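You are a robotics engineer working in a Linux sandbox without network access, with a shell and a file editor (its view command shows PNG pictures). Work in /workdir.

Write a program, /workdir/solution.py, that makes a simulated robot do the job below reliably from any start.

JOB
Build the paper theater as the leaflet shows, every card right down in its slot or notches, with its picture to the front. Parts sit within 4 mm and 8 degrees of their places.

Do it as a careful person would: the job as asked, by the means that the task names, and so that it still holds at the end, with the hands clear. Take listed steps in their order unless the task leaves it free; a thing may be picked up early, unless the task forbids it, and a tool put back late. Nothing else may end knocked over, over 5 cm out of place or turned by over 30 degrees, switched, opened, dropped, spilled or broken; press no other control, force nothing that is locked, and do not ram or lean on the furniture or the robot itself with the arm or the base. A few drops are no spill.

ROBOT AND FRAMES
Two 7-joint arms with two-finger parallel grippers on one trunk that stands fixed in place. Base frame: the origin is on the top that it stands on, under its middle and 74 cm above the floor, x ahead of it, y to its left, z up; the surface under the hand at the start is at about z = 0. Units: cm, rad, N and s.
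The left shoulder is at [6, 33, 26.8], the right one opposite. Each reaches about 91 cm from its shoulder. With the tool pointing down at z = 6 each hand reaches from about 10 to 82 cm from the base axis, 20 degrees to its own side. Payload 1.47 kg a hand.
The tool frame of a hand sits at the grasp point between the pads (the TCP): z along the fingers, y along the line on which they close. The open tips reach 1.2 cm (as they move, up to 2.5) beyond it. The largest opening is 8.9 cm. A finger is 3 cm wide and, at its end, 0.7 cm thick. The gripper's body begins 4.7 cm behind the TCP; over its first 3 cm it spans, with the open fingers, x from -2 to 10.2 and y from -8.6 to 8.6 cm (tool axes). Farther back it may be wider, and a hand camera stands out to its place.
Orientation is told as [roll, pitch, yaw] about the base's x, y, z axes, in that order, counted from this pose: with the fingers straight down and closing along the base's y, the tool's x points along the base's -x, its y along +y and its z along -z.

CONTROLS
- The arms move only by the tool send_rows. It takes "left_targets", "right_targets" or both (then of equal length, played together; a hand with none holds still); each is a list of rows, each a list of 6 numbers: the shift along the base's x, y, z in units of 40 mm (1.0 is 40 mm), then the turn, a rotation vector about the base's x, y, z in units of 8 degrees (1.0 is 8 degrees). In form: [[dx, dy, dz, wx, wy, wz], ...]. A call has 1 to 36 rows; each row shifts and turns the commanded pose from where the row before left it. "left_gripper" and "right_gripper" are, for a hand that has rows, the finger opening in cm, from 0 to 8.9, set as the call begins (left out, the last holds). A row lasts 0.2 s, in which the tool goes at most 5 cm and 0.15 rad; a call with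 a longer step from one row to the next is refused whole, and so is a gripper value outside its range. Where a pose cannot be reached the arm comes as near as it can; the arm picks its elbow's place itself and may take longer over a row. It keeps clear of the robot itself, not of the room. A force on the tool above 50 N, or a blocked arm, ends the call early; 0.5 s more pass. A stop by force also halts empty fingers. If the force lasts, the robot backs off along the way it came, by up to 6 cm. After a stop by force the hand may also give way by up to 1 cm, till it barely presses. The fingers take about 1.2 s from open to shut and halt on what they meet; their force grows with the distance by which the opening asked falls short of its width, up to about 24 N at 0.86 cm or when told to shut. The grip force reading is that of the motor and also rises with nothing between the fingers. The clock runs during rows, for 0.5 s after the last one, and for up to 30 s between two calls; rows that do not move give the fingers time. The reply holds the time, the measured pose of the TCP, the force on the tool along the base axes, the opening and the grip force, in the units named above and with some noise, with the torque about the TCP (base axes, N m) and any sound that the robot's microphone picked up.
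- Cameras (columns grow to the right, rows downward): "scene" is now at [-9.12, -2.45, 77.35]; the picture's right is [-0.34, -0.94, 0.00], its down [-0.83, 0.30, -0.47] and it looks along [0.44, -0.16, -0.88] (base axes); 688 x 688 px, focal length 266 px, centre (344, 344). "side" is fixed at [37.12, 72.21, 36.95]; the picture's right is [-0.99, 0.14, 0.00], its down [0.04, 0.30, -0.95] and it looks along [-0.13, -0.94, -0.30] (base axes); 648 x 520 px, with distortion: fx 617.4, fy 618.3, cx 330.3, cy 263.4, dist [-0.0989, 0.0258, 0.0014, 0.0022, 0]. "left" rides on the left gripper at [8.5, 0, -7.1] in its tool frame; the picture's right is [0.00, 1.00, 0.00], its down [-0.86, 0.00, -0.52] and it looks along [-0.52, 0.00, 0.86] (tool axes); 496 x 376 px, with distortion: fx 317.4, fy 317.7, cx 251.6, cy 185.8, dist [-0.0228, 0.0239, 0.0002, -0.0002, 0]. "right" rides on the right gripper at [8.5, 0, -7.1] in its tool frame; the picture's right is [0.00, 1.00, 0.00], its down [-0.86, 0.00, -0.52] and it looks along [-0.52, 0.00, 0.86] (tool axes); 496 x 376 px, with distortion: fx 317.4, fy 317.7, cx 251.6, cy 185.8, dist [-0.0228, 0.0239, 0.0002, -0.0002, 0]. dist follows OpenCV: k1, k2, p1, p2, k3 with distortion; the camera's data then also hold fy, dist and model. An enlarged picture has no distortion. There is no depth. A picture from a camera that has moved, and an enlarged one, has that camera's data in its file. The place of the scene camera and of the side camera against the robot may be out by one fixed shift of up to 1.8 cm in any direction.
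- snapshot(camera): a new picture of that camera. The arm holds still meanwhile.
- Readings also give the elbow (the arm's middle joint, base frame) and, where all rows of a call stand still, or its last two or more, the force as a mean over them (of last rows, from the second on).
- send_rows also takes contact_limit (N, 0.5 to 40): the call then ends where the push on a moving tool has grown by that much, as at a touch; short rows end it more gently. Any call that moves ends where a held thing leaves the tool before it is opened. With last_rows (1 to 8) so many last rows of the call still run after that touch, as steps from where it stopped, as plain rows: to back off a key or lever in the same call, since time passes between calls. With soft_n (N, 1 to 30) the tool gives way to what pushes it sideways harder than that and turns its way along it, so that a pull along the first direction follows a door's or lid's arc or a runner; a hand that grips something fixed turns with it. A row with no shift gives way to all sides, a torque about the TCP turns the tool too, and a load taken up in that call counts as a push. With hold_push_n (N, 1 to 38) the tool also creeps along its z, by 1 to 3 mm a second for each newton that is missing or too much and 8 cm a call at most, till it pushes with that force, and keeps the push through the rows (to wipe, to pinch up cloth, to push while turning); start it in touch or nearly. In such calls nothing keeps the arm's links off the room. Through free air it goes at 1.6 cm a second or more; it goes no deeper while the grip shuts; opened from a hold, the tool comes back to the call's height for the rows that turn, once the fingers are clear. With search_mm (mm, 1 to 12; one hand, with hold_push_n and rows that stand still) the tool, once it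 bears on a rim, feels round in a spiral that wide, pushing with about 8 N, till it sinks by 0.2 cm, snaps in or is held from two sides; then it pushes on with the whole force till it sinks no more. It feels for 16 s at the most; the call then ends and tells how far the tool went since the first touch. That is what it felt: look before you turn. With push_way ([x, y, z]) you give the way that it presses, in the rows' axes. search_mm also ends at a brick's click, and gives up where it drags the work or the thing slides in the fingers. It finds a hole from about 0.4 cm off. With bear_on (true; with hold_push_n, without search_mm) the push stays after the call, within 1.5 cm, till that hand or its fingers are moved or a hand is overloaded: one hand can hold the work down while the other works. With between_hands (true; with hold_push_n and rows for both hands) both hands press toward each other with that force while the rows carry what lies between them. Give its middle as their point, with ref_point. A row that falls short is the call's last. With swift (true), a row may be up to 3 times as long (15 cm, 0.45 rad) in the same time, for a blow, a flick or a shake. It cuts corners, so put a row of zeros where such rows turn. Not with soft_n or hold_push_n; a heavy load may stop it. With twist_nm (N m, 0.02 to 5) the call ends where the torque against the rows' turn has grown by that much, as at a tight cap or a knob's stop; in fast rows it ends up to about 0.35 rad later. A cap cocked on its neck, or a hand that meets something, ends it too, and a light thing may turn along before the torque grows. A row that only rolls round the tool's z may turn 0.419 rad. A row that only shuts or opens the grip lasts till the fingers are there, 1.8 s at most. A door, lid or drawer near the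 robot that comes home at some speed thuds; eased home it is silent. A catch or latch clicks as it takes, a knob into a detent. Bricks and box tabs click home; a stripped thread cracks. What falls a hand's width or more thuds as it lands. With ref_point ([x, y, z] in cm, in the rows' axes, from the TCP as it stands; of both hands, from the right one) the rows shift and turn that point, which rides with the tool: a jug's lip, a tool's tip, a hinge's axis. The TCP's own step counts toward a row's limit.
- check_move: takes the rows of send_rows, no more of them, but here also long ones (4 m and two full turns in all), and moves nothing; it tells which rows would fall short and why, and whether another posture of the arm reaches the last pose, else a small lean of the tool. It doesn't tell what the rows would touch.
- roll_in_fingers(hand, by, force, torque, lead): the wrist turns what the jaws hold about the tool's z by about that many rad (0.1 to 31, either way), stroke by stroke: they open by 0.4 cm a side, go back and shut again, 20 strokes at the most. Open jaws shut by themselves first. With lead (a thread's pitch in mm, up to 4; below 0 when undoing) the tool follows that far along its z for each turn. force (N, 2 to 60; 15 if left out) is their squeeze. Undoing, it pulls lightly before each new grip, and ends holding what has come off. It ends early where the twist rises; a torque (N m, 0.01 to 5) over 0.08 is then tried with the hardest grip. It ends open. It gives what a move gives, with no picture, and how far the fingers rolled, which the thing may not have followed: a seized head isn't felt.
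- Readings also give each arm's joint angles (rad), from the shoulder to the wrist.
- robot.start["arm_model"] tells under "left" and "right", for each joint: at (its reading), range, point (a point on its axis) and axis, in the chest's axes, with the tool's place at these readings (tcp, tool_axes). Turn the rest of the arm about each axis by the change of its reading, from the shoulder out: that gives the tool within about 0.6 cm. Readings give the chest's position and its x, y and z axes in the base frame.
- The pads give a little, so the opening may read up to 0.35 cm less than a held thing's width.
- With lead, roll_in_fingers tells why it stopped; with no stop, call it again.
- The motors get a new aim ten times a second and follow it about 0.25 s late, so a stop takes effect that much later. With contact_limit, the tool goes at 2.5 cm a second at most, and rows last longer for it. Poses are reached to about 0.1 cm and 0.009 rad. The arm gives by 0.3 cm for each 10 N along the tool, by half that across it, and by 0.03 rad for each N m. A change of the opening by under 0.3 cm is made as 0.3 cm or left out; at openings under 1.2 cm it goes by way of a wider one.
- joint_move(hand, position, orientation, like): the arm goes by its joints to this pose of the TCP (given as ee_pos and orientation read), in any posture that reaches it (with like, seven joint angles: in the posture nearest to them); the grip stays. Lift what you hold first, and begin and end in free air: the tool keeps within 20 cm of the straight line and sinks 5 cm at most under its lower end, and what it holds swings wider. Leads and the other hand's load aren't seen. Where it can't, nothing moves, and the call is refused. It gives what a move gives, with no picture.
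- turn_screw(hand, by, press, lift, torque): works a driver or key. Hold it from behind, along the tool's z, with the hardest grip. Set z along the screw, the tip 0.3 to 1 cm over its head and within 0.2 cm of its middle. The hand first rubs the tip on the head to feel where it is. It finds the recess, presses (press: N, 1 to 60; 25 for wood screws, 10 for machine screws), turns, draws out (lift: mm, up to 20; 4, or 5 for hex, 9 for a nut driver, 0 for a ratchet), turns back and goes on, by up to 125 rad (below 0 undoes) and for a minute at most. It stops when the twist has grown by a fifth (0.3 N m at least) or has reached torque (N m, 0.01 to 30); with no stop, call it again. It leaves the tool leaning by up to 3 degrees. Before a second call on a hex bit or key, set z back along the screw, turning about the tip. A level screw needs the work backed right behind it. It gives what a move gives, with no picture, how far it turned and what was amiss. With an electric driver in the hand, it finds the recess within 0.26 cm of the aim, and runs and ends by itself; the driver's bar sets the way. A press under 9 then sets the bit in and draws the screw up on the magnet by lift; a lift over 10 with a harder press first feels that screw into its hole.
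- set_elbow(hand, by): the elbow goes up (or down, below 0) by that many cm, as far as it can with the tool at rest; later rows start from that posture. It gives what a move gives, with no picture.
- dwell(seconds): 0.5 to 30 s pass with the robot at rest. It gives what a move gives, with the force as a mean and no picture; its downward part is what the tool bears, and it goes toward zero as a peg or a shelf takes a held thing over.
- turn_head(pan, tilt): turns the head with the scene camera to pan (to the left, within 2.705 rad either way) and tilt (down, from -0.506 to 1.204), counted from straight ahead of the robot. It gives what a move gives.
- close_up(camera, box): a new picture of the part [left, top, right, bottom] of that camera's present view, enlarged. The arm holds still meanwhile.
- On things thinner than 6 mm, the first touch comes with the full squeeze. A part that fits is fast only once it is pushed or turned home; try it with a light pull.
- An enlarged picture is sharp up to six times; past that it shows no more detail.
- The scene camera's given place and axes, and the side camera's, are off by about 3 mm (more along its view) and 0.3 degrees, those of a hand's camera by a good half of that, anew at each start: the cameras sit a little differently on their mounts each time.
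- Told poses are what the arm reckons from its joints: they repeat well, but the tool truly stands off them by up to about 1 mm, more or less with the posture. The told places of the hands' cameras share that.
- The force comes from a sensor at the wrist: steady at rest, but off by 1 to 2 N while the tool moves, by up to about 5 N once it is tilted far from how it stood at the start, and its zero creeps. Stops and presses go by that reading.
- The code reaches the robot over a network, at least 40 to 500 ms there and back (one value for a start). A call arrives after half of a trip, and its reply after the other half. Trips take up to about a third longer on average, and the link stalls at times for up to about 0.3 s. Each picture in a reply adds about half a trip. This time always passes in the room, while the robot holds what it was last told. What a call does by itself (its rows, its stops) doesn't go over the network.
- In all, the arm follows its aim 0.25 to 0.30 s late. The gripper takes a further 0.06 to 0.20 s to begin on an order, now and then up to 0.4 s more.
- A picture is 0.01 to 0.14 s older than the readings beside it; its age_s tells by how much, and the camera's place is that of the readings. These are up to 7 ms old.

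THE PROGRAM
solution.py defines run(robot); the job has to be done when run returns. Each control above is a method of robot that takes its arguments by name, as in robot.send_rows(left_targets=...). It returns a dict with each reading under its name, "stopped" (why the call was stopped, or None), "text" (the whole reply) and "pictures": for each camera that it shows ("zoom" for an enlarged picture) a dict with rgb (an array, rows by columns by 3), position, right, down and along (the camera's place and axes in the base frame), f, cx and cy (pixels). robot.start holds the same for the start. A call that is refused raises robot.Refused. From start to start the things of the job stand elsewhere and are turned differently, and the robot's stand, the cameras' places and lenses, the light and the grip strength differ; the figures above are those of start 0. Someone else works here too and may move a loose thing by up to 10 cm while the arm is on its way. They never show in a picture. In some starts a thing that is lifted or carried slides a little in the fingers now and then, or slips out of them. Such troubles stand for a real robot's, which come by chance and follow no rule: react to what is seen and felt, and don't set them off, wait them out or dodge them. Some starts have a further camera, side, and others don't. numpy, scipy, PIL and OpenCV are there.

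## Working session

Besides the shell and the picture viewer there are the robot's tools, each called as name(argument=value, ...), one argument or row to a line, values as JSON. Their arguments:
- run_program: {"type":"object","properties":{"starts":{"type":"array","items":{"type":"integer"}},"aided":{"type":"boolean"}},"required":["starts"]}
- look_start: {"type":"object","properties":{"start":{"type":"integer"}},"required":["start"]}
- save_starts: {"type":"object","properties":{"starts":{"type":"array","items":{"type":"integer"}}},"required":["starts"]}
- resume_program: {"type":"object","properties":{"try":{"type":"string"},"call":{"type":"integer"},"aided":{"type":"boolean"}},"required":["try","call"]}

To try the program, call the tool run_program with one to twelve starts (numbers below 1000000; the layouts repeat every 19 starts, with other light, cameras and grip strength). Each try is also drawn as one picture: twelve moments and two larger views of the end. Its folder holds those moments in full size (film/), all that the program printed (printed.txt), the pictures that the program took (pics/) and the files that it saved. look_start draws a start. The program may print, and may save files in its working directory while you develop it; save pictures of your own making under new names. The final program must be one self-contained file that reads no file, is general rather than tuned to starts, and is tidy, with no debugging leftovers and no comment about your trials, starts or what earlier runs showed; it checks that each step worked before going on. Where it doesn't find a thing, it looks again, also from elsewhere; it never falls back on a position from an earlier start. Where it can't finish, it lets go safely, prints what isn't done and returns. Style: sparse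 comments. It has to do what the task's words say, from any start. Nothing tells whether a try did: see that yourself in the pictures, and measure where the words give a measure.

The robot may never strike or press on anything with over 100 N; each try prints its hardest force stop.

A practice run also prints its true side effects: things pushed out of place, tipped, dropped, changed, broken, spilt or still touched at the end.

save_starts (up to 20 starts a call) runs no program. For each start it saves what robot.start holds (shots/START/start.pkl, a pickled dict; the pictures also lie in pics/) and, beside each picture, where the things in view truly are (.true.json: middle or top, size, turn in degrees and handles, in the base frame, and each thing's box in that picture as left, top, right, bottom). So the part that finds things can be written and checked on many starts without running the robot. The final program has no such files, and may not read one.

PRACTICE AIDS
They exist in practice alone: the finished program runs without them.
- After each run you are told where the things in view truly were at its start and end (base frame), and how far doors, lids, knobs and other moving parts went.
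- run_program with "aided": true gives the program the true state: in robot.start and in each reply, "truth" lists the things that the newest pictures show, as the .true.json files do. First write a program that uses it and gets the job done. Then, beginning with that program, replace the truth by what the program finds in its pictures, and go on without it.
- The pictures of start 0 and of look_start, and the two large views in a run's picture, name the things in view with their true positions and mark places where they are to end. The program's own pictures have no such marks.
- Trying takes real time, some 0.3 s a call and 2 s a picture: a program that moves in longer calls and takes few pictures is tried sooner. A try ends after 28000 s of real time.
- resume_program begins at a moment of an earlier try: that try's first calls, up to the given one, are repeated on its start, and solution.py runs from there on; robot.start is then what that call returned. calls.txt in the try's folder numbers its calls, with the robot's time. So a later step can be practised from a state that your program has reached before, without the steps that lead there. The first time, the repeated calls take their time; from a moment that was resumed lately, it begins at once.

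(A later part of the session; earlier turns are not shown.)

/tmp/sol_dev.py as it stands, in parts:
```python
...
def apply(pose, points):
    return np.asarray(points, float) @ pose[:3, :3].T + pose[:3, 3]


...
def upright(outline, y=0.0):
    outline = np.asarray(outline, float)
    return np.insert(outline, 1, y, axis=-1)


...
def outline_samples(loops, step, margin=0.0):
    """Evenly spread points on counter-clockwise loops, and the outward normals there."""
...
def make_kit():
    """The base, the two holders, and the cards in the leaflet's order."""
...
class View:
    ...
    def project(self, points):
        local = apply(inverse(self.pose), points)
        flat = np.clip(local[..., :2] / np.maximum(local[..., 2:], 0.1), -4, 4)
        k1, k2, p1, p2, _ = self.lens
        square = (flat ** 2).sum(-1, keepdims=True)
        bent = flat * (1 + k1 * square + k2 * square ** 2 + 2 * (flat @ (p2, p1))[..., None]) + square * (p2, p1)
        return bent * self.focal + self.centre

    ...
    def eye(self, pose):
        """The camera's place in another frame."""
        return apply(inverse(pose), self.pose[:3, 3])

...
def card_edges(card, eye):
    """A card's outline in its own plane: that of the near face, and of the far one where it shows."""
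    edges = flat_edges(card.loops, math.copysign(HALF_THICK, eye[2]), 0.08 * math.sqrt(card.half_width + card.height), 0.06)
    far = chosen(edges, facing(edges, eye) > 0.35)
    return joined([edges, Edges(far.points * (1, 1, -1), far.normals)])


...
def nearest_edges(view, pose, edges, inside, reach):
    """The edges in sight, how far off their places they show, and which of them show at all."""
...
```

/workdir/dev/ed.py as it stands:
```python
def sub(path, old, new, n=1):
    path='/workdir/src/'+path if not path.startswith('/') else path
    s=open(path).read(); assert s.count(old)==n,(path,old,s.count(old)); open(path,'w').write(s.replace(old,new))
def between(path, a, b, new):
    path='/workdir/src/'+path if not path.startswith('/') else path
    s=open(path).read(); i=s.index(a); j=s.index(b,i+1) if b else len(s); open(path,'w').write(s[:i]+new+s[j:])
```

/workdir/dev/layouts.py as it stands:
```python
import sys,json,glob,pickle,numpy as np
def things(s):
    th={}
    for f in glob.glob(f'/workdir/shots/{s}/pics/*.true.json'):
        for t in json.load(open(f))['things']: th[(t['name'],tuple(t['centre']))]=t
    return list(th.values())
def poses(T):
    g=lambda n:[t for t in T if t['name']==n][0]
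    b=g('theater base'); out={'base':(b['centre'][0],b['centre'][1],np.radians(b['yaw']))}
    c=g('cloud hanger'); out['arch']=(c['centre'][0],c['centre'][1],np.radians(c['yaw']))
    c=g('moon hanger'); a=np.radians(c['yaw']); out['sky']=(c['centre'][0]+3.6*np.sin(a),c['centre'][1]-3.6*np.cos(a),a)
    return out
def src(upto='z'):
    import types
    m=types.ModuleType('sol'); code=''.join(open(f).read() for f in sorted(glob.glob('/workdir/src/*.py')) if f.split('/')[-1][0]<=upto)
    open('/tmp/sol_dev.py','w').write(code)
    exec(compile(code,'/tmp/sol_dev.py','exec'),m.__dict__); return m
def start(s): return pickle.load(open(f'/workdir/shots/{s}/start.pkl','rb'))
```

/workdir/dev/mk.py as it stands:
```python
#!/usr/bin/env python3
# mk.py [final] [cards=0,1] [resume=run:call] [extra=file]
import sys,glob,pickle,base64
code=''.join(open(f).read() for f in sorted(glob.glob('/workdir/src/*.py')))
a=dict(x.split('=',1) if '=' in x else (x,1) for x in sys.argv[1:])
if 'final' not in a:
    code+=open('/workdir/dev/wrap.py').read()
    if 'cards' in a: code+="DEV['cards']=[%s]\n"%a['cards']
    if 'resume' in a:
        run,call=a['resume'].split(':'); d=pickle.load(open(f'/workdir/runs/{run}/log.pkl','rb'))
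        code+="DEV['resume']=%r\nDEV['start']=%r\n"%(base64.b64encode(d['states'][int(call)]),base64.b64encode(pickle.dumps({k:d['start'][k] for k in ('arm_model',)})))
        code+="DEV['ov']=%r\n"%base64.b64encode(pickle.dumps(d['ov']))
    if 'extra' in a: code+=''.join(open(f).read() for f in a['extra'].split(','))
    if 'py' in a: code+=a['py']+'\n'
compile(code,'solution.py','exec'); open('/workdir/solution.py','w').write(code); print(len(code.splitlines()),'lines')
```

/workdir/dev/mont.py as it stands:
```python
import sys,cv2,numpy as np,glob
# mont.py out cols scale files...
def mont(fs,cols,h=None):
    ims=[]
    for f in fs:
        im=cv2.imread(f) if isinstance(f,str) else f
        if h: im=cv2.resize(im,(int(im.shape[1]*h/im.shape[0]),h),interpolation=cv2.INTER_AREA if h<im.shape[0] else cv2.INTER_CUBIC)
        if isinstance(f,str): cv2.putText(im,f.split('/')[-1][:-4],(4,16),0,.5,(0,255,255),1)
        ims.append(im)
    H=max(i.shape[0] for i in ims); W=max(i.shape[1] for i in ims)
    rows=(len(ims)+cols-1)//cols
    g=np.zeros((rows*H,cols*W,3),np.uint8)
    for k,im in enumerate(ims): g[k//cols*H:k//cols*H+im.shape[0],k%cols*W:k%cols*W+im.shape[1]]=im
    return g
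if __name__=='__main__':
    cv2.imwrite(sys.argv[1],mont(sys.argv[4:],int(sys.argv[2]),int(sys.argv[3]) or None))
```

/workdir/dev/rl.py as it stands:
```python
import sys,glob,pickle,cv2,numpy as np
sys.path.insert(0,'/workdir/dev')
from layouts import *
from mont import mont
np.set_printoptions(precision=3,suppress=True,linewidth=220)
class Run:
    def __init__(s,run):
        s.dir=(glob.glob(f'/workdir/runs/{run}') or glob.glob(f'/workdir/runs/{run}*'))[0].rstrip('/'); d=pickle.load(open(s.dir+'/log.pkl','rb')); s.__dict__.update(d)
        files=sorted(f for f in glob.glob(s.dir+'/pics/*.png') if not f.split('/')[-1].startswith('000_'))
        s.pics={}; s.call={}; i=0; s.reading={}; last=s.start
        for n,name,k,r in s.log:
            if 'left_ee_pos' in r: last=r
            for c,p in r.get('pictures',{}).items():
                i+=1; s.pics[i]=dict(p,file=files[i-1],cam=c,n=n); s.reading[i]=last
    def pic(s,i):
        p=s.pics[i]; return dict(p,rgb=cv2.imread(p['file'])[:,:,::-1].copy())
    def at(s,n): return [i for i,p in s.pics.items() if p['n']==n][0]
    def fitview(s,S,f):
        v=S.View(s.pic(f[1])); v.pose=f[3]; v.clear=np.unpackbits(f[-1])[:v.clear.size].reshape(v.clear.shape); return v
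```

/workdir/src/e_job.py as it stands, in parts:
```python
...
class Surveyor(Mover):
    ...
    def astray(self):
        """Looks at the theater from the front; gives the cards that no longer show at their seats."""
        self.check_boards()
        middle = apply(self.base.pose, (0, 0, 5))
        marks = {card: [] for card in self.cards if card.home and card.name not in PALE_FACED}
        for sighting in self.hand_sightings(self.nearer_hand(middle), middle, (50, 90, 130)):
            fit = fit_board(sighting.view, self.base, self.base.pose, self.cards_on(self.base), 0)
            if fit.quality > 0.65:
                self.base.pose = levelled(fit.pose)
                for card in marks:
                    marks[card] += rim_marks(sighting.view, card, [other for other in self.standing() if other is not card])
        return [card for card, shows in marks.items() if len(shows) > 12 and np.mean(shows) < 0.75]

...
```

```bash
cd /workdir && python3 - <<'E'
import sys; sys.path.insert(0,'dev')
from ed import *
sub('e_job.py',"np.mean(shows) < 0.75]","np.mean(shows) < 0.78]")
E
python3 dev/mk.py extra=dev/x_drop.py "py=DROPS=random_drops(list(RNG.choice(NAMES,3,replace=False)))" && python3 -c "import solution; print(solution.DROPS)"; grep -c "slipped out" runs/03[0347]_*/log.txt | grep -v ":0"; df -h /workdir | tail -1
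```

```text
2583 lines
{np.str_('moon hanger'): (np.str_('base'), 0.5860716299679087), np.str_('night sky'): (np.str_('base'), 0.6135156505441136), np.str_('stage arch'): (np.str_('show'), 0.9586397024643276)}
runs/030_start3/log.txt:3
runs/033_start10/log.txt:1
runs/033_start8/log.txt:1
/dev/vda        252G  3.1G   79G   4% /
```

run_program(
  starts=[57,59,60,62,63,64],
  aided=true,
)

```text
start 57: the program ran to its end; ended at 2199 s after 949 calls; force stops 0; side effects: none; picture: runs/038_start57/film.png
truly, at the start (base frame, cm): theater base middle [36.8, -12.0, 1.1], turned -136.0 degrees; night sky card middle [31.7, -38.8, 7.5], turned -77.0 degrees; hill card middle [42.5, 14.6, 4.3], turned -110.0 degrees; pine tree card middle [25.6, -45.6, 5.2], turned -77.0 degrees; cottage card middle [34.4, 13.4, 4.4], turned -110.0 degrees; hedgehog card middle [23.5, -36.3, 3.2], turned -77.0 degrees; toadstool card middle [37.5, 21.8, 3.6], turned -110.0 degrees; fence card middle [17.4, -42.1, 2.4], turned -77.0 degrees; stage arch middle [46.2, 13.3, 7.5], turned -110.0 degrees; notched rail middle [32.4, 18.4, 2.2], turned -110.0 degrees; notched rail middle [20.9, -41.3, 2.2], turned -77.0 degrees; moon hanger middle [28.0, -39.7, 4.0], turned -77.0 degrees; cloud hanger middle [39.2, 15.9, 3.3], turned -110.0 degrees; card holder middle [39.2, 15.9, 0.9], turned -110.0 degrees; mini mister middle [38.3, 33.5, 4.1], turned -90.0 degrees; black dauber middle [45.3, 33.5, 3.9], turned -105.0 degrees
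truly, at the end (base frame, cm): theater base middle [36.8, -12.0, 1.1], turned -136.0 degrees; night sky card middle [41.0, -16.4, 7.7], turned -136.0 degrees; hill card middle [39.3, -14.6, 4.5], turned -136.0 degrees; pine tree card middle [41.0, -9.7, 5.3], turned -136.0 degrees; cottage card middle [35.2, -15.2, 4.6], turned -136.0 degrees; hedgehog card middle [36.9, -10.2, 3.4], turned -136.0 degrees; toadstool card middle [31.9, -15.0, 3.8], turned -136.0 degrees; fence card middle [34.3, -9.5, 2.6], turned -136.0 degrees; stage arch middle [32.6, -7.8, 7.7], turned -136.0 degrees; notched rail middle [42.5, -6.5, 14.2], turned 134.0 degrees; notched rail middle [31.0, -17.6, 14.2], turned -46.0 degrees; moon hanger middle [38.4, -13.8, 12.8], turned -136.0 degrees; cloud hanger middle [35.1, -10.3, 13.5], turned -136.0 degrees
TRUTH bad=0: night 0.07 0.08 0.00 y-0 t0 | hill 0.03 0.01 0. END t2199 calls 949 pics 211 cpu 406

start 59: the program ran to its end; ended at 1283 s after 566 calls; force stops 0; side effects: none; picture: runs/038_start59/film.png
truly, at the start (base frame, cm): theater base middle [26.0, -2.0, 1.1], turned -4.0 degrees; night sky card middle [43.3, -31.2, 7.5], turned -102.0 degrees; hill card middle [38.7, 25.5, 4.3], turned -91.0 degrees; pine tree card middle [35.0, -34.8, 5.2], turned -102.0 degrees; cottage card middle [31.4, 21.7, 4.4], turned -91.0 degrees; hedgehog card middle [36.9, -25.5, 3.2], turned -102.0 degrees; toadstool card middle [31.6, 30.7, 3.6], turned -91.0 degrees; fence card middle [29.0, -28.3, 2.4], turned -102.0 degrees; stage arch middle [42.5, 25.5, 7.5], turned -91.0 degrees; notched rail middle [27.9, 25.7, 2.2], turned -91.0 degrees; notched rail middle [32.5, -29.0, 2.2], turned -102.0 degrees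; moon hanger middle [39.6, -30.5, 4.0], turned -102.0 degrees; cloud hanger middle [35.1, 25.6, 3.3], turned -91.0 degrees; leaflet middle [62.0, -8.5, 13.3], turned -92.0 degrees; card holder middle [35.1, 25.6, 0.9], turned -91.0 degrees; mini mister middle [38.3, 43.5, 4.1], turned -90.0 degrees
truly, at the end (base frame, cm): theater base middle [25.9, -1.8, 1.1], turned -4.0 degrees; night sky card middle [26.4, 4.2, 7.7], turned -4.0 degrees; hill card middle [26.2, 1.8, 4.5], turned -4.0 degrees; pine tree card middle [21.4, -0.3, 5.3], turned -4.0 degrees; cottage card middle [29.4, -0.8, 4.6], turned -4.0 degrees; hedgehog card middle [24.5, -2.9, 3.4], turned -4.0 degrees; toadstool card middle [31.4, -3.4, 3.8], turned -4.0 degrees; fence card middle [25.6, -5.4, 2.6], turned -4.0 degrees; stage arch middle [25.5, -7.8, 7.7], turned -4.0 degrees; notched rail middle [18.0, -1.2, 14.2], turned -94.0 degrees; notched rail middle [33.9, -2.4, 14.2], turned -94.0 degrees; moon hanger middle [26.1, 0.6, 12.8], turned -4.0 degrees; cloud hanger middle [25.8, -4.2, 13.5], turned -4.0 degrees; heart page middle [13.8, -75.3, 1.5], turned -88.0 degrees
TRUTH bad=0: night 0.07 0.02 0.00 y0 t0 | hill 0.04 0.01 0.0 END t1282 calls 566 pics 129 cpu 115

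start 60: the program ran to its end; ended at 1767 s after 712 calls; force stops 0; side effects: none; picture: runs/038_start60/film.png
truly, at the start (base frame, cm): theater base middle [30.8, 5.9, 1.1], turned 95.0 degrees; night sky card middle [40.0, -25.0, 7.5], turned -96.0 degrees; hill card middle [29.3, 30.1, 4.3], turned -108.0 degrees; pine tree card middle [32.0, -29.3, 5.2], turned -96.0 degrees; cottage card middle [21.2, 28.5, 4.4], turned -108.0 degrees; hedgehog card middle [33.1, -19.9, 3.2], turned -96.0 degrees; toadstool card middle [23.9, 37.1, 3.6], turned -108.0 degrees; fence card middle [25.4, -23.3, 2.4], turned -96.0 degrees; stage arch middle [32.9, 29.0, 7.5], turned -108.0 degrees; notched rail middle [19.0, 33.4, 2.2], turned -108.0 degrees; notched rail middle [29.0, -23.7, 2.2], turned -96.0 degrees; moon hanger middle [36.2, -24.6, 4.0], turned -96.0 degrees; cloud hanger middle [25.8, 31.2, 3.3], turned -108.0 degrees; leaflet middle [53.7, 12.1, 13.3], turned -93.0 degrees; stamp scrubber middle [31.3, 48.5, 3.1], turned -60.0 degrees; mini mister middle [38.3, 48.5, 4.1], turned -90.0 degrees
truly, at the end (base frame, cm): theater base middle [30.9, 5.6, 1.1], turned 96.0 degrees; night sky card middle [24.9, 4.9, 7.7], turned 96.0 degrees; hill card middle [27.3, 5.2, 4.5], turned 96.0 degrees; pine tree card middle [30.2, 0.9, 5.3], turned 96.0 degrees; cottage card middle [29.4, 8.9, 4.6], turned 96.0 degrees; hedgehog card middle [32.2, 4.4, 3.4], turned 96.0 degrees; toadstool card middle [31.5, 11.3, 3.8], turned 96.0 degrees; fence card middle [34.5, 5.9, 2.6], turned 96.0 degrees; stage arch middle [36.9, 6.2, 7.7], turned 96.0 degrees; notched rail middle [31.7, -2.4, 14.2], turned -174.0 degrees; notched rail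 middle [30.1, 13.5, 14.2], turned 6.0 degrees; moon hanger middle [28.5, 5.3, 12.8], turned 96.0 degrees; cloud hanger middle [33.3, 5.8, 13.5], turned 96.0 degrees; heart page middle [13.8, -70.3, 1.5], turned -88.0 degrees; dauber cap middle [24.3, 62.5, 1.0], turned 90.0 degrees; dauber cap middle [24.3, 55.5, 1.0], turned 90.0 degrees
TRUTH bad=0: night -0.08 0.04 0.00 y0 t0 | hill -0.03 0.02 0 END t1766 calls 712 pics 153 cpu 228

start 62: the program ran to its end; ended at 3773 s after 1380 calls; force stops 3, the hardest at 50 N; side effects: none; picture: runs/038_start62/film.png
truly, at the start (base frame, cm): theater base middle [37.6, -0.9, 1.1], turned 150.0 degrees; night sky card middle [35.6, -30.6, 7.5], turned -103.0 degrees; hill card middle [36.1, 27.6, 4.3], turned -88.0 degrees; pine tree card middle [27.1, -34.0, 5.2], turned -103.0 degrees; cottage card middle [29.0, 23.3, 4.4], turned -88.0 degrees; hedgehog card middle [29.3, -24.7, 3.2], turned -103.0 degrees; toadstool card middle [28.7, 32.3, 3.6], turned -88.0 degrees; fence card middle [21.3, -27.3, 2.4], turned -103.0 degrees; stage arch middle [39.9, 27.7, 7.5], turned -88.0 degrees; notched rail middle [25.3, 27.2, 2.2], turned -88.0 degrees; notched rail middle [24.8, -28.1, 2.2], turned -103.0 degrees; moon hanger middle [31.8, -29.8, 4.0], turned -103.0 degrees; cloud hanger middle [32.5, 27.5, 3.3], turned -88.0 degrees; card holder middle [32.5, 27.5, 0.9], turned -88.0 degrees; leaflet middle [63.5, 5.3, 13.3], turned -87.0 degrees; mini mister middle [38.3, 43.5, 4.1], turned -90.0 degrees
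truly, at the end (base frame, cm): theater base middle [38.9, -0.1, 1.1], turned 157.0 degrees; night sky card middle [36.6, -5.7, 7.7], turned 157.0 degrees; hill card middle [37.5, -3.5, 4.5], turned 157.0 degrees; pine tree card middle [42.7, -3.0, 5.3], turned 157.0 degrees; cottage card middle [35.4, 0.1, 4.6], turned 157.0 degrees; hedgehog card middle [40.6, 0.5, 3.4], turned 157.0 degrees; toadstool card middle [34.2, 3.2, 3.8], turned 157.0 degrees; fence card middle [40.3, 3.2, 2.6], turned 157.0 degrees; stage arch middle [41.3, 5.3, 7.7], turned 157.0 degrees; notched rail middle [46.4, -3.3, 14.2], turned -113.0 degrees; notched rail middle [31.6, 2.9, 14.2], turned 67.0 degrees; moon hanger middle [38.0, -2.4, 12.8], turned 157.0 degrees; cloud hanger middle [40.0, 2.0, 13.5], turned 157.0 degrees; heart page middle [13.8, -75.3, 1.5], turned -88.0 degrees
TRUTH bad=0: night -0.05 0.05 0.00 y-0 t0 | hill -0.03 0.08 END t3772 calls 1380 pics 285 cpu 808

start 63: the program ran to its end; ended at 4437 s after 1772 calls; force stops 1, the hardest at 50 N; side effects: theater moon on the floor; picture: runs/038_start63/film.png
truly, at the start (base frame, cm): theater base middle [27.4, -11.0, 1.1], turned -1.0 degrees; night sky card middle [37.3, -32.5, 7.5], turned -90.0 degrees; hill card middle [38.4, 13.4, 4.3], turned -93.0 degrees; pine tree card middle [29.9, -37.7, 5.2], turned -90.0 degrees; cottage card middle [31.0, 9.8, 4.4], turned -93.0 degrees; hedgehog card middle [29.8, -28.2, 3.2], turned -90.0 degrees; toadstool card middle [31.5, 18.8, 3.6], turned -93.0 degrees; fence card middle [22.7, -32.5, 2.4], turned -90.0 degrees; stage arch middle [42.3, 13.2, 7.5], turned -93.0 degrees; notched rail middle [27.6, 14.0, 2.2], turned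 -93.0 degrees; notched rail middle [26.3, -32.5, 2.2], turned -90.0 degrees; moon hanger middle [33.5, -32.5, 4.0], turned -90.0 degrees; cloud hanger middle [34.8, 13.6, 3.3], turned -93.0 degrees; card holder middle [34.8, 13.6, 0.9], turned -93.0 degrees; card holder middle [29.9, -32.5, 0.9], turned -90.0 degrees; leaflet middle [61.9, 2.4, 13.3], turned -81.0 degrees
truly, at the end (base frame, cm): theater base middle [27.5, -11.1, 1.1], turned -2.0 degrees; night sky card middle [27.7, -5.1, 7.7], turned -2.0 degrees; hill card middle [27.5, -7.5, 4.5], turned -2.0 degrees; pine tree card middle [22.9, -9.8, 5.3], turned -1.0 degrees; cottage card middle [30.9, -10.0, 4.6], turned -2.0 degrees; hedgehog card middle [26.1, -12.3, 3.4], turned -2.0 degrees; toadstool card middle [33.0, -12.4, 3.8], turned -1.0 degrees; fence card middle [27.4, -14.7, 2.6], turned -1.0 degrees; stage arch middle [27.3, -17.1, 7.7], turned -2.0 degrees; notched rail middle [19.5, -10.9, 14.2], turned -92.0 degrees; notched rail middle [35.5, -11.3, 14.2], turned -92.0 degrees; moon hanger middle [-6.7, -38.5, -73.8], turned -7.0 degrees; cloud hanger middle [34.7, 13.6, 3.3], turned -93.0 degrees
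Not finished, because no hand gets at the fallen card. Not i TRUTH bad=2: night -0.01 0.00 0.00 y0 t0 | hill -0.13 -0.00 END t4437 calls 1772 pics 484 cpu 1441

start 64: the program ran to its end; ended at 1888 s after 709 calls; force stops 0; side effects: none; picture: runs/038_start64/film.png
truly, at the start (base frame, cm): theater base middle [37.5, 4.9, 1.1], turned 109.0 degrees; night sky card middle [31.7, -21.2, 7.5], turned -68.0 degrees; hill card middle [41.7, 30.9, 4.3], turned -90.0 degrees; pine tree card middle [26.7, -28.8, 5.2], turned -68.0 degrees; cottage card middle [34.6, 26.9, 4.4], turned -90.0 degrees; hedgehog card middle [23.2, -20.0, 3.2], turned -68.0 degrees; toadstool card middle [34.5, 35.9, 3.6], turned -90.0 degrees; fence card middle [18.1, -26.7, 2.4], turned -68.0 degrees; stage arch middle [45.6, 30.9, 7.5], turned -90.0 degrees; notched rail middle [30.9, 30.8, 2.2], turned -90.0 degrees; notched rail middle [21.4, -25.3, 2.2], turned -68.0 degrees; moon hanger middle [28.1, -22.6, 4.0], turned -68.0 degrees; cloud hanger middle [38.1, 30.9, 3.3], turned -90.0 degrees; black dauber middle [45.3, 48.5, 3.9], turned -105.0 degrees; mini mister middle [38.3, 48.5, 4.1], turned -90.0 degrees; pink dauber middle [45.3, 55.5, 3.9], turned -65.0 degrees
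truly, at the end (base frame, cm): theater base middle [37.4, 4.9, 1.1], turned 109.0 degrees; night sky card middle [31.8, 3.0, 7.7], turned 109.0 degrees; hill card middle [34.0, 3.8, 4.5], turned 109.0 degrees; pine tree card middle [37.8, 0.2, 5.4], turned 109.0 degrees; cottage card middle [35.2, 7.7, 4.6], turned 109.0 degrees; hedgehog card middle [39.0, 4.1, 3.4], turned 109.0 degrees; toadstool card middle [36.8, 10.6, 3.8], turned 109.0 degrees; fence card middle [40.9, 6.0, 2.6], turned 109.0 degrees; stage arch middle [43.1, 6.8, 7.7], turned 109.0 degrees; notched rail middle [40.0, -2.7, 14.2], turned -161.0 degrees; notched rail middle [34.8, 12.5, 14.2], turned 19.0 degrees; moon hanger middle [35.2, 4.1, 12.8], turned 109.0 degrees; cloud hanger middle [39.7, 5.7, 13.5], turned 109.0 degrees; heart page middle [13.8, -70.3, 1.5], turned -88.0 degrees; dauber cap middle [24.3, 62.5, 1.0], turned 90.0 degrees; dauber cap middle [24.3, 55.5, 1.0], turned 90.0 degrees
TRUTH bad=0: night 0.01 -0.09 0.00 y0 t0 | hill 0.06 -0.03 0 END t1887 calls 709 pics 151 cpu 250
```

```bash
cd /workdir; cat > dev/tr.sh <<'E'
#!/bin/bash
# compact trouble view
for d in "$@"; do echo "#### $d"; grep -E '^(>>)|!|grasp|slide|berth|laid|Not fin|Trace|HARNESS|STOP #.*(force|block)' $d/log.txt | grep -v "slipped out" | sed -E 's/^>> recover ([a-z]+)[a-z ]* (#[0-9]+) t[0-9]+/\n>>\1 \2/; s/ edge [-0-9.]+//; s/ n\[[^]]*\] up\[[^]]*\]//; s/ z\[[^]]*\]//; s/Trouble //; s/theater //; s/ +/ /g' | tr '\n' '|' | sed 's/||/\n/g; s/| HARNESS/\nHARNESS/g' | cut -c1-260; echo; done
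E
chmod +x dev/tr.sh; dev/tr.sh runs/038_start57 runs/038_start59 runs/038_start60 runs/038_start64
```

```text
#### runs/038_start57
 HARNESS drop show 0.26
>>night #83| grasp right c18.8 lean -60 tip(-9.0 4.3) pitch -40 -> None| slide right c19.6 n11 o0.0 lean 0 to c(17.3 -19.7 4.4)
>>night #109| grasp right c25.3 lean 105 tip(7.5 2.7) pitch -20 -> None| slide right c13.9 n7 o2.5 lean 0 to c(19.0 -20.2 3.0)
>>night #133| no grasp| slide right c7.7 n8 o0.0 lean 0 to c(14.6 -16.3 1.3)
>>night #152| no grasp| slide right c13.2 n28 o6.0 lean 25 to c(-1.2 -17.2 0.3)
>>night #175| grasp right c5.6 lean -15 tip(-7.7 12.3) pitch -0 -> base| ! #288 look: Moved the holder of the night sky is not where it was| ! #362 show: the head camera does not make out the card in the fingers| ! #367 show: the head camera does not make out 
>>hedgehog #388| no grasp| slide None| ! #400 advance: no hand gets at the fallen card
>>hedgehog #400| no grasp| slide None| ! #411 advance: no hand gets at the fallen card
>>hedgehog #411| no grasp| slide None| ! #422 advance: no hand gets at the fallen card
>>hedgehog #422| no grasp| slide None| ! #433 advance: no hand gets at the fallen card
>>hedgehog #433| no grasp| slide right c13.8 n16 o2.5 lean 25 to c(0.1 -15.8 0.2)
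>>hedgehog #454| no grasp| slide right c20.2 n7 o2.5 lean 0 to c(-0.3 -16.8 0.3)
>>hedgehog #474| no grasp| slide right c16.6 n7 o2.5 lean 25 to c(-0.5 -16.8 0.3)
>>hedgehog #497| no grasp| slide left c16.5 n9 o2.5 lean 25 to c(-4.1 -16.0 0.2)
>>hedgehog #522| grasp right c14.4 lean -45 tip(-1.9 3.2) pitch -20 -> base
HARNESS drop base 0.76
>>toadstool #608| grasp right c7.8 lean -45 tip(-0.1 4.7) pitch -0 -> base
HARNESS drop base 0.65
>>stage #740| grasp right c5.5 lean -15 tip(-3.8 12.3) pitch -0 -> base| ! #868 advance: the hand met something on its way down
>>moon #868| grasp right c3.1 lean 0 tip(0.0 3.4) pitch -0 -> base|

#### runs/038_start59
 HARNESS drop lift 0.65
>>pine #115| berth holder of the night sky (5.19 0.00 0.00°) True
HARNESS drop lift 0.53
>>cottage #197| berth holder of the stage arch (4.22 -3.60 0.00°) True| ! #274 feed_in: the card does not go in
HARNESS drop lift 0.47
>>cloud #518| berth holder of the stage arch (-0.13 0.00 0.00°) True|

#### runs/038_start60
 HARNESS drop lift 0.66
>>pine #121| berth holder of the night sky (5.25 0.00 0.00°) True
HARNESS drop show 0.34
>>hedgehog #247| grasp right c34.8 lean 150 tip(-1.3 0.4) pitch -40 -> None| slide right c5.8 n5 o0.0 lean 0 to c(18.5 -13.2 1.0)
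>>hedgehog #267| grasp right c33.6 lean 150 tip(-1.3 0.4) pitch -40 -> None| slide right c5.5 n5 o0.0 lean 0 to c(18.7 -12.0 1.1)
>>hedgehog #294| grasp right c33.7 lean 150 tip(-1.3 0.4) pitch -40 -> None| slide right c6.2 n5 o0.0 lean 0 to c(18.5 -13.3 1.1)
>>hedgehog #331| no grasp| slide left c4.4 n24 o0.0 lean 0 to c(-0.2 -15.9 0.2)
>>hedgehog #361| no grasp| slide left c4.2 n23 o0.0 lean 0 to c(0.2 -15.4 0.1)
>>hedgehog #401| no grasp| slide right c8.9 n6 o0.0 lean 25 to c(-4.3 -16.2 0.1)
>>hedgehog #421| grasp right c3.6 lean 0 tip(0.5 3.2) pitch -20 -> base
HARNESS drop lift 0.03
>>cloud #665| berth holder of the stage arch (0.22 0.00 0.00°) True|

#### runs/038_start64
 HARNESS drop show 0.48
>>toadstool #203| no grasp| slide left c9.5 n5 o0.0 lean 25 to c(21.1 9.7 1.3)
>>toadstool #221| no grasp| slide left c8.0 n5 o0.0 lean 25 to c(20.7 10.0 1.2)
>>toadstool #240| no grasp| slide left c16.5 n3 o0.0 lean 0 to c(22.7 10.5 0.2)
>>toadstool #260| no grasp| slide right c8.9 n28 o2.5 lean 0 to c(-0.3 15.0 0.2)
>>toadstool #286| no grasp| slide left c12.5 n7 o0.0 lean 25 to c(-4.3 16.0 0.2)
>>toadstool #306| grasp left c3.6 lean 0 tip(0.0 4.1) pitch 20 -> base
HARNESS drop lift 0.10
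>>right #456| berth holder of the night sky (0.17 -3.60 0.00°) True
HARNESS drop base 0.13
>>moon #528| no grasp| slide right c12.8 n11 o0.0 lean 25 to c(6.8 -13.4 0.3)
>>moon #555| no grasp| slide right c16.9 n7 o0.0 lean 0 to c(3.3 -14.2 0.2)
>>moon #573| no grasp| slide right c14.5 n9 o2.5 lean 25 to c(-0.3 -14.8 0.2)
>>moon #592| grasp right c19.6 lean 45 tip(9.0 5.7) pitch 20 -> base| slide right c15.4 n7 o2.5 lean 25 to c(-0.8 -15.5 0.2)
>>moon #611| grasp right c15.4 lean 45 tip(9.0 5.7) pitch -0 -> base|
```

```bash
cd /workdir && dev/tr.sh runs/038_start62; dev/tr.sh runs/038_start63 | head -22
```

```text
#### runs/038_start62
 HARNESS drop show 0.47
>>cottage #164| grasp right c12.0 lean 30 tip(1.3 5.8) pitch -20 -> base
HARNESS drop lift 0.95
>>hedgehog #240| grasp right c23.2 lean -135 tip(-0.6 2.1) pitch -0 -> None| slide None| ! #294 show: the head camera does not make out the card in the fingers| ! #299 show: the head camera does not make out the card in the fingers| ! #304 show: the head camer
>>hedgehog #322| no grasp| slide right c20.3 n19 o2.5 lean 25 to c(-1.1 -15.2 0.2)
>>hedgehog #341| no grasp| slide right c19.3 n7 o2.5 lean 25 to c(-0.8 -16.6 0.1)
>>hedgehog #360| no grasp| slide right c17.1 n7 o2.5 lean 0 to c(-0.8 -16.4 0.1)| STOP #378 send_rows stopped in row 8 (right hand): the force on the tool passed its limit at 50 N (the readings are from after the stop); the commanded pose is now the measured o
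>>hedgehog #380| no grasp| slide right c15.1 n6 o2.5 lean 25 to c(-1.1 -16.6 0.1)
>>hedgehog #399| no grasp| slide right c18.4 n6 o2.5 lean 25 to c(-1.1 -16.5 0.1)
>>hedgehog #424| no grasp| slide right c20.9 n8 o2.5 lean 0 to c(-2.8 -16.5 0.1)| STOP #445 send_rows stopped in row 2 (right hand): the force on the tool passed its limit at 50 N (the readings are from after the stop); the commanded pose is now the measured o
>>hedgehog #447| grasp right c11.4 lean 0 tip(1.1 3.8) pitch 40 -> base| slide None| ! #471 advance: the fingers did not close on the fallen card
>>hedgehog #471| no grasp| slide right c22.4 n7 o2.5 lean 0 to c(-2.2 -16.7 -0.0)| STOP #491 send_rows stopped in row 10 (right hand): the force on the tool passed its limit at 50 N (the readings are from after the stop); the commanded pose is now the measured
>>hedgehog #493| no grasp| slide left c15.8 n8 o2.5 lean 25 to c(-4.4 -16.8 0.1)
>>hedgehog #521| grasp right c6.0 lean 30 tip(0.7 4.0) pitch -0 -> base| ! #625 show: the head camera does not make out the card in the fingers| ! #632 show: the head camera does not make out the card in the fingers| ! #639 show: the head camera does not make 
>>fence #661| no grasp| slide right c11.1 n4 o6.0 lean 25 to c(5.3 -14.2 0.4)
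>>fence #676| no grasp| slide right c12.9 n4 o2.5 lean 0 to c(5.5 -14.0 0.3)
>>fence #693| no grasp| slide right c11.1 n4 o6.0 lean 25 to c(4.2 -15.6 0.3)
>>fence #709| no grasp| slide right c12.5 n4 o6.0 lean 25 to c(3.3 -14.2 0.3)
>>fence #725| no grasp| slide left c13.8 n4 o2.5 lean 25 to c(3.2 -15.5 0.2)
>>fence #743| no grasp| slide left c13.4 n4 o6.0 lean 25 to c(3.0 -15.8 0.2)
>>fence #766| no grasp| slide right c12.2 n4 o6.0 lean 25 to c(3.5 -15.8 0.3)
>>fence #786| no grasp| slide right c15.1 n4 o2.5 lean 25 to c(3.8 -16.0 0.3)
>>fence #804| no grasp| slide right c14.6 n4 o2.5 lean 25 to c(3.3 -15.6 0.3)
>>fence #823| no grasp| slide right c12.7 n4 o0.0 lean 0 to c(2.1 -14.7 0.3)
>>fence #842| no grasp| slide right c14.0 n4 o2.5 lean 0 to c(2.0 -14.5 0.2)
>>fence #860| no grasp| slide right c12.2 n4 o6.0 lean 25 to c(0.8 -15.5 0.2)
>>fence #878| no grasp| slide None| ! #891 advance: no hand gets at the fallen card
>>fence #891| no grasp| slide None| ! #904 advance: no hand gets at the fallen card
>>fence #904| no grasp| slide right c19.2 n4 o6.0 lean 25 to c(1.5 -15.5 0.2)
>>fence #921| no grasp| slide right c20.7 n3 o6.0 lean 25 to c(1.1 -15.0 0.2)
>>fence #938| no grasp| slide right c21.2 n4 o2.5 lean 25 to c(0.9 -15.6 0.2)
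>>fence #955| grasp right c32.1 lean 120 tip(7.0 3.1) pitch -40 -> None| slide right c17.9 n11 o2.5 lean 0 to c(-0.6 -16.0 0.2)
>>fence #975| grasp right c23.2 lean -90 tip(-5.9 1.8) pitch 0 -> None| slide right c14.6 n9 o6.0 lean 0 to c(-3.1 -14.0 0.2)
>>fence #999| grasp left c17.2 lean -75 tip(-6.0 3.7) pitch 40 -> None| slide right c15.3 n8 o2.5 lean 0 to c(-3.1 -14.5 0.1)
>>fence #1022| grasp left c16.9 lean -60 tip(-7.0 1.5) pitch 40 -> None| slide right c12.9 n6 o2.5 lean 0 to c(-3.1 -13.3 0.1)
>>fence #1045| grasp left c16.9 lean -60 tip(-5.9 3.3) pitch 40 -> None| slide right c18.4 n7 o2.5 lean 0 to c(-3.1 -14.2 -0.0)
>>fence #1064| grasp right c7.4 lean 30 tip(5.2 2.5) pitch 0 -> base
HARNESS drop lift 0.11
>>right #1205| berth holder of the night sky (2.21 -3.60 0.00°) True| ! #1293 advance: the fingers did not close on the card
>>moon #1293| grasp right c2.1 lean 0 tip(0.0 3.4) pitch -0 -> base|

#### runs/038_start63
 HARNESS drop base 0.59
>>night #64| ! #76 find: the holder of the stage arch was not found| grasp left c6.9 lean -30 tip(-4.2 12.8) pitch -20 -> base
HARNESS drop lift 0.09
>>left #353| berth holder of the stage arch (-0.05 -7.20 0.00°) True
HARNESS drop show 0.05
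>>moon #432| no grasp| slide right c8.1 n8 o6.0 lean 0 to c(44.7 -32.5 1.1)
>>moon #450| grasp right c36.6 lean 180 tip(2.5 1.2) pitch 40 -> None| slide right c9.0 n7 o6.0 lean 0 to c(44.9 -31.9 1.2)
>>moon #468| no grasp| slide right c9.2 n7 o6.0 lean 0 to c(44.7 -33.0 1.1)
>>moon #486| no grasp| slide right c13.3 n19 o0.0 lean 0 to c(44.4 -48.2 0.2)
>>moon #506| no grasp| slide right c15.8 n31 o6.0 lean 0 to c(17.7 -51.9 0.2)
>>moon #527| no grasp| slide right c15.2 n10 o0.0 lean 0 to c(16.1 -52.2 0.2)
>>moon #546| no grasp| slide right c18.5 n4 o0.0 lean 0 to c(13.9 -52.3 0.2)
>>moon #567| no grasp| slide right c19.2 n7 o6.0 lean 0 to c(12.4 -52.2 0.2)
>>moon #588| no grasp| slide right c21.5 n7 o6.0 lean 0 to c(11.8 -51.5 0.2)
>>moon #607| no grasp| slide right c17.3 n5 o0.0 lean 0 to c(9.3 -52.2 0.2)
>>moon #626| no grasp| slide right c21.3 n8 o6.0 lean 0 to c(7.4 -51.1 0.2)
>>moon #643| no grasp| slide right c22.2 n8 o6.0 lean 0 to c(5.7 -50.7 0.2)
>>moon #659| no grasp| slide right c20.1 n8 o2.5 lean 0 to c(6.0 -50.7 0.2)
>>moon #676| no grasp| slide right c23.6 n17 o6.0 lean 25 to c(-1.6 -41.2 0.2)
>>moon #693| no grasp| slide right c26.4 n13 o6.0 lean 0 to c(-1.2 -47.4 0.4)
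>>moon #710| no grasp| slide right c24.8 n30 o2.5 lean 25 to c(-4.3 -30.6 0.4)
```

```bash
cd /workdir && export OMP_NUM_THREADS=1 OPENBLAS_NUM_THREADS=1 && cat > dev/v_show.py <<'E'
import sys; sys.path.insert(0,'/workdir/dev')
from rl import *
S=src(); cards={c.name:c for c in S.make_kit()[2]}; ims=[]
for a in sys.argv[1:]:
    run,n=a.split(':'); R=Run(run); p=R.at(int(n)); fs=[f for f in R.fits if f[0]=='card' and f[1]==p]
    f=max(fs,key=lambda f:f[7][1]); v=R.fitview(S,f); c=cards[f[2]]
    print(a,c.name,np.round([g[7][1] for g in fs],2),[(t['centre'],t['yaw'],t['tilt']) for t in R.reading[p].get('truth',[]) if t['name'].startswith(c.name)])
    im=(v.rgb*(0.7+0.3*v.clear[...,None])).astype(np.uint8)
    for pose,col in ((fs[0][4],(0,120,255)),):
        for q in v.project(S.apply(pose,S.upright(S.outline_samples(c.loops,0.4)[0]))): cv2.circle(im,tuple(np.round(q).astype(int).tolist()),1,col,-1)
    pl=f[7][0]@S.CARD_PLANE
    seen,off,shows=S.nearest_edges(v,pl,S.card_edges(c,v.eye(pl)),None,0.17)
    for q,s in zip(v.project(S.apply(pl,seen.points)),shows): cv2.circle(im,tuple(np.round(q).astype(int).tolist()),2,(0,255,0) if s else (255,0,0),-1)
    ims.append(im[:,:,::-1].copy())
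cv2.imwrite('/tmp/v.png',mont(ims,min(3,len(ims)),520))
E
python3 - <<'E'
import sys; sys.path.insert(0,'dev')
from rl import *
for r,a,b in (('038_start57',350,363),('038_start62',285,295),('038_start62',612,626)):
    R=Run(r); print([p['n'] for p in R.pics.values() if a<=p['n']<=b and p['cam']=='zoom'])
E
```

```text
[359, 362]
[291, 294]
[620, 625]
```

```bash
cd /workdir && export OMP_NUM_THREADS=1 OPENBLAS_NUM_THREADS=1 && python3 dev/v_show.py 038_start57:359 038_start62:291 038_start62:620 038_start57:362 038_start62:294 038_start62:625
```

```text
038_start57:359 hedgehog [0.28 0.28 0.47 0.4  0.37 0.26 0.29] [([13.7, -8.3, 26.4], -56.0, 73)]
038_start62:291 hedgehog [0.5  0.59 0.58 0.7  0.64 0.52 0.7  0.39 0.58 0.58 0.43 0.48 0.48 0.56] [([13.7, -7.6, 26.1], -136.0, 51)]
038_start62:620 fence [0.56 0.55 0.65 0.38 0.63 0.62 0.24] [([14.0, -2.2, 23.4], 85.0, 40)]
038_start57:362 hedgehog [0.31 0.37 0.33 0.4  0.25 0.31 0.35] [([13.6, -8.6, 26.4], 16.0, 73)]
038_start62:294 hedgehog [0.32 0.51 0.66 0.6  0.61 0.37 0.35 0.49 0.61 0.47 0.43 0.6  0.33 0.5 ] [([13.1, -9.2, 26.1], 96.0, 52)]
038_start62:625 fence [0.48 0.5  0.32 0.45 0.51 0.49 0.23] [([9.9, -13.5, 23.4], -125.0, 40)]
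```

View /tmp/v.png

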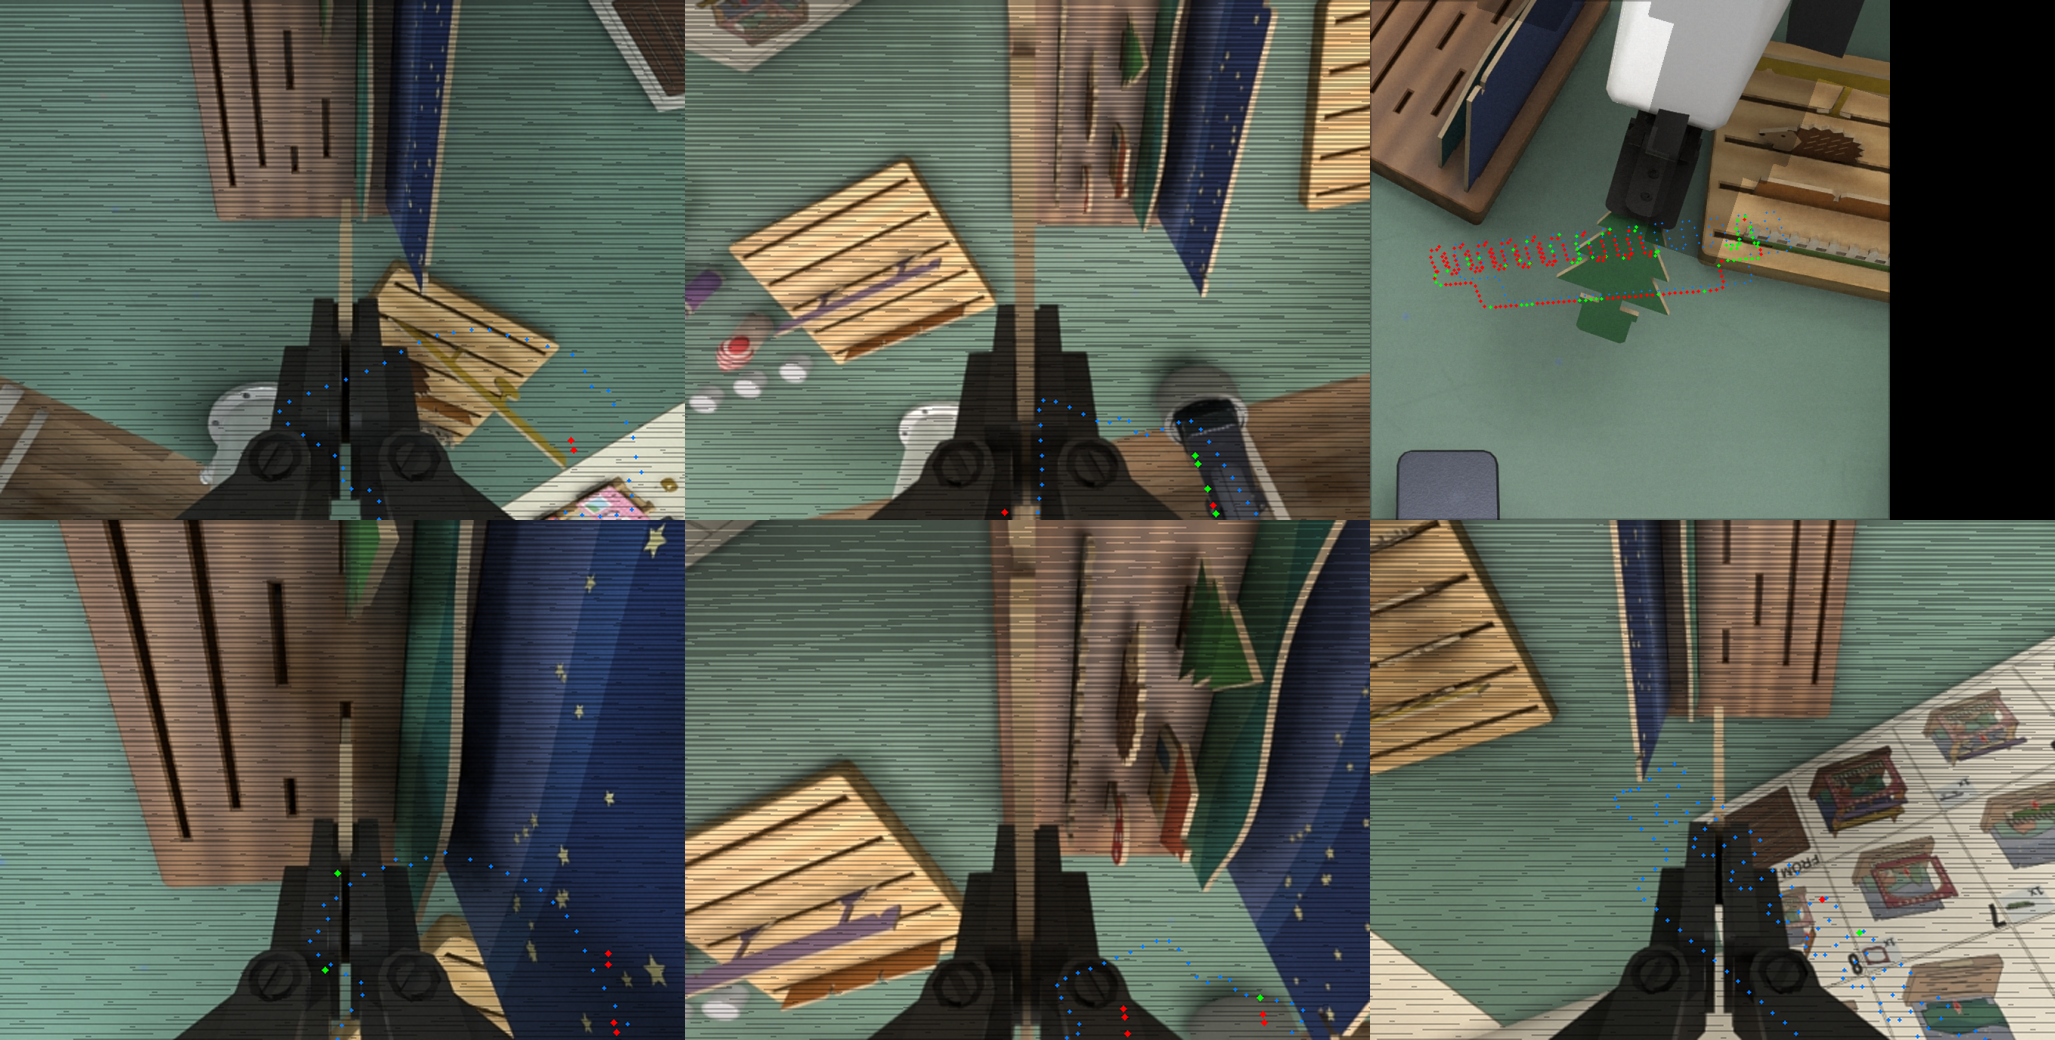

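```bash
cd /workdir && export OMP_NUM_THREADS=1 OPENBLAS_NUM_THREADS=1 && sed -i "s|files=sorted(f for f in glob.glob(s.dir+'/pics/\*.png') if not f.split('/')\[-1\].startswith('000_'))|files=sorted((f for f in glob.glob(s.dir+'/pics/*.png') if not f.split('/')[-1].startswith('000_')),key=lambda f:int(f.split('/')[-1].split('_')[0]))|" dev/rl.py && sed -i 's/,520))/,430))/' dev/v_show.py && python3 dev/v_show.py 038_start57:359 038_start62:291 038_start62:620 038_start57:362 038_start62:294 038_start62:625 >/dev/null
```

```text
(no output)
```

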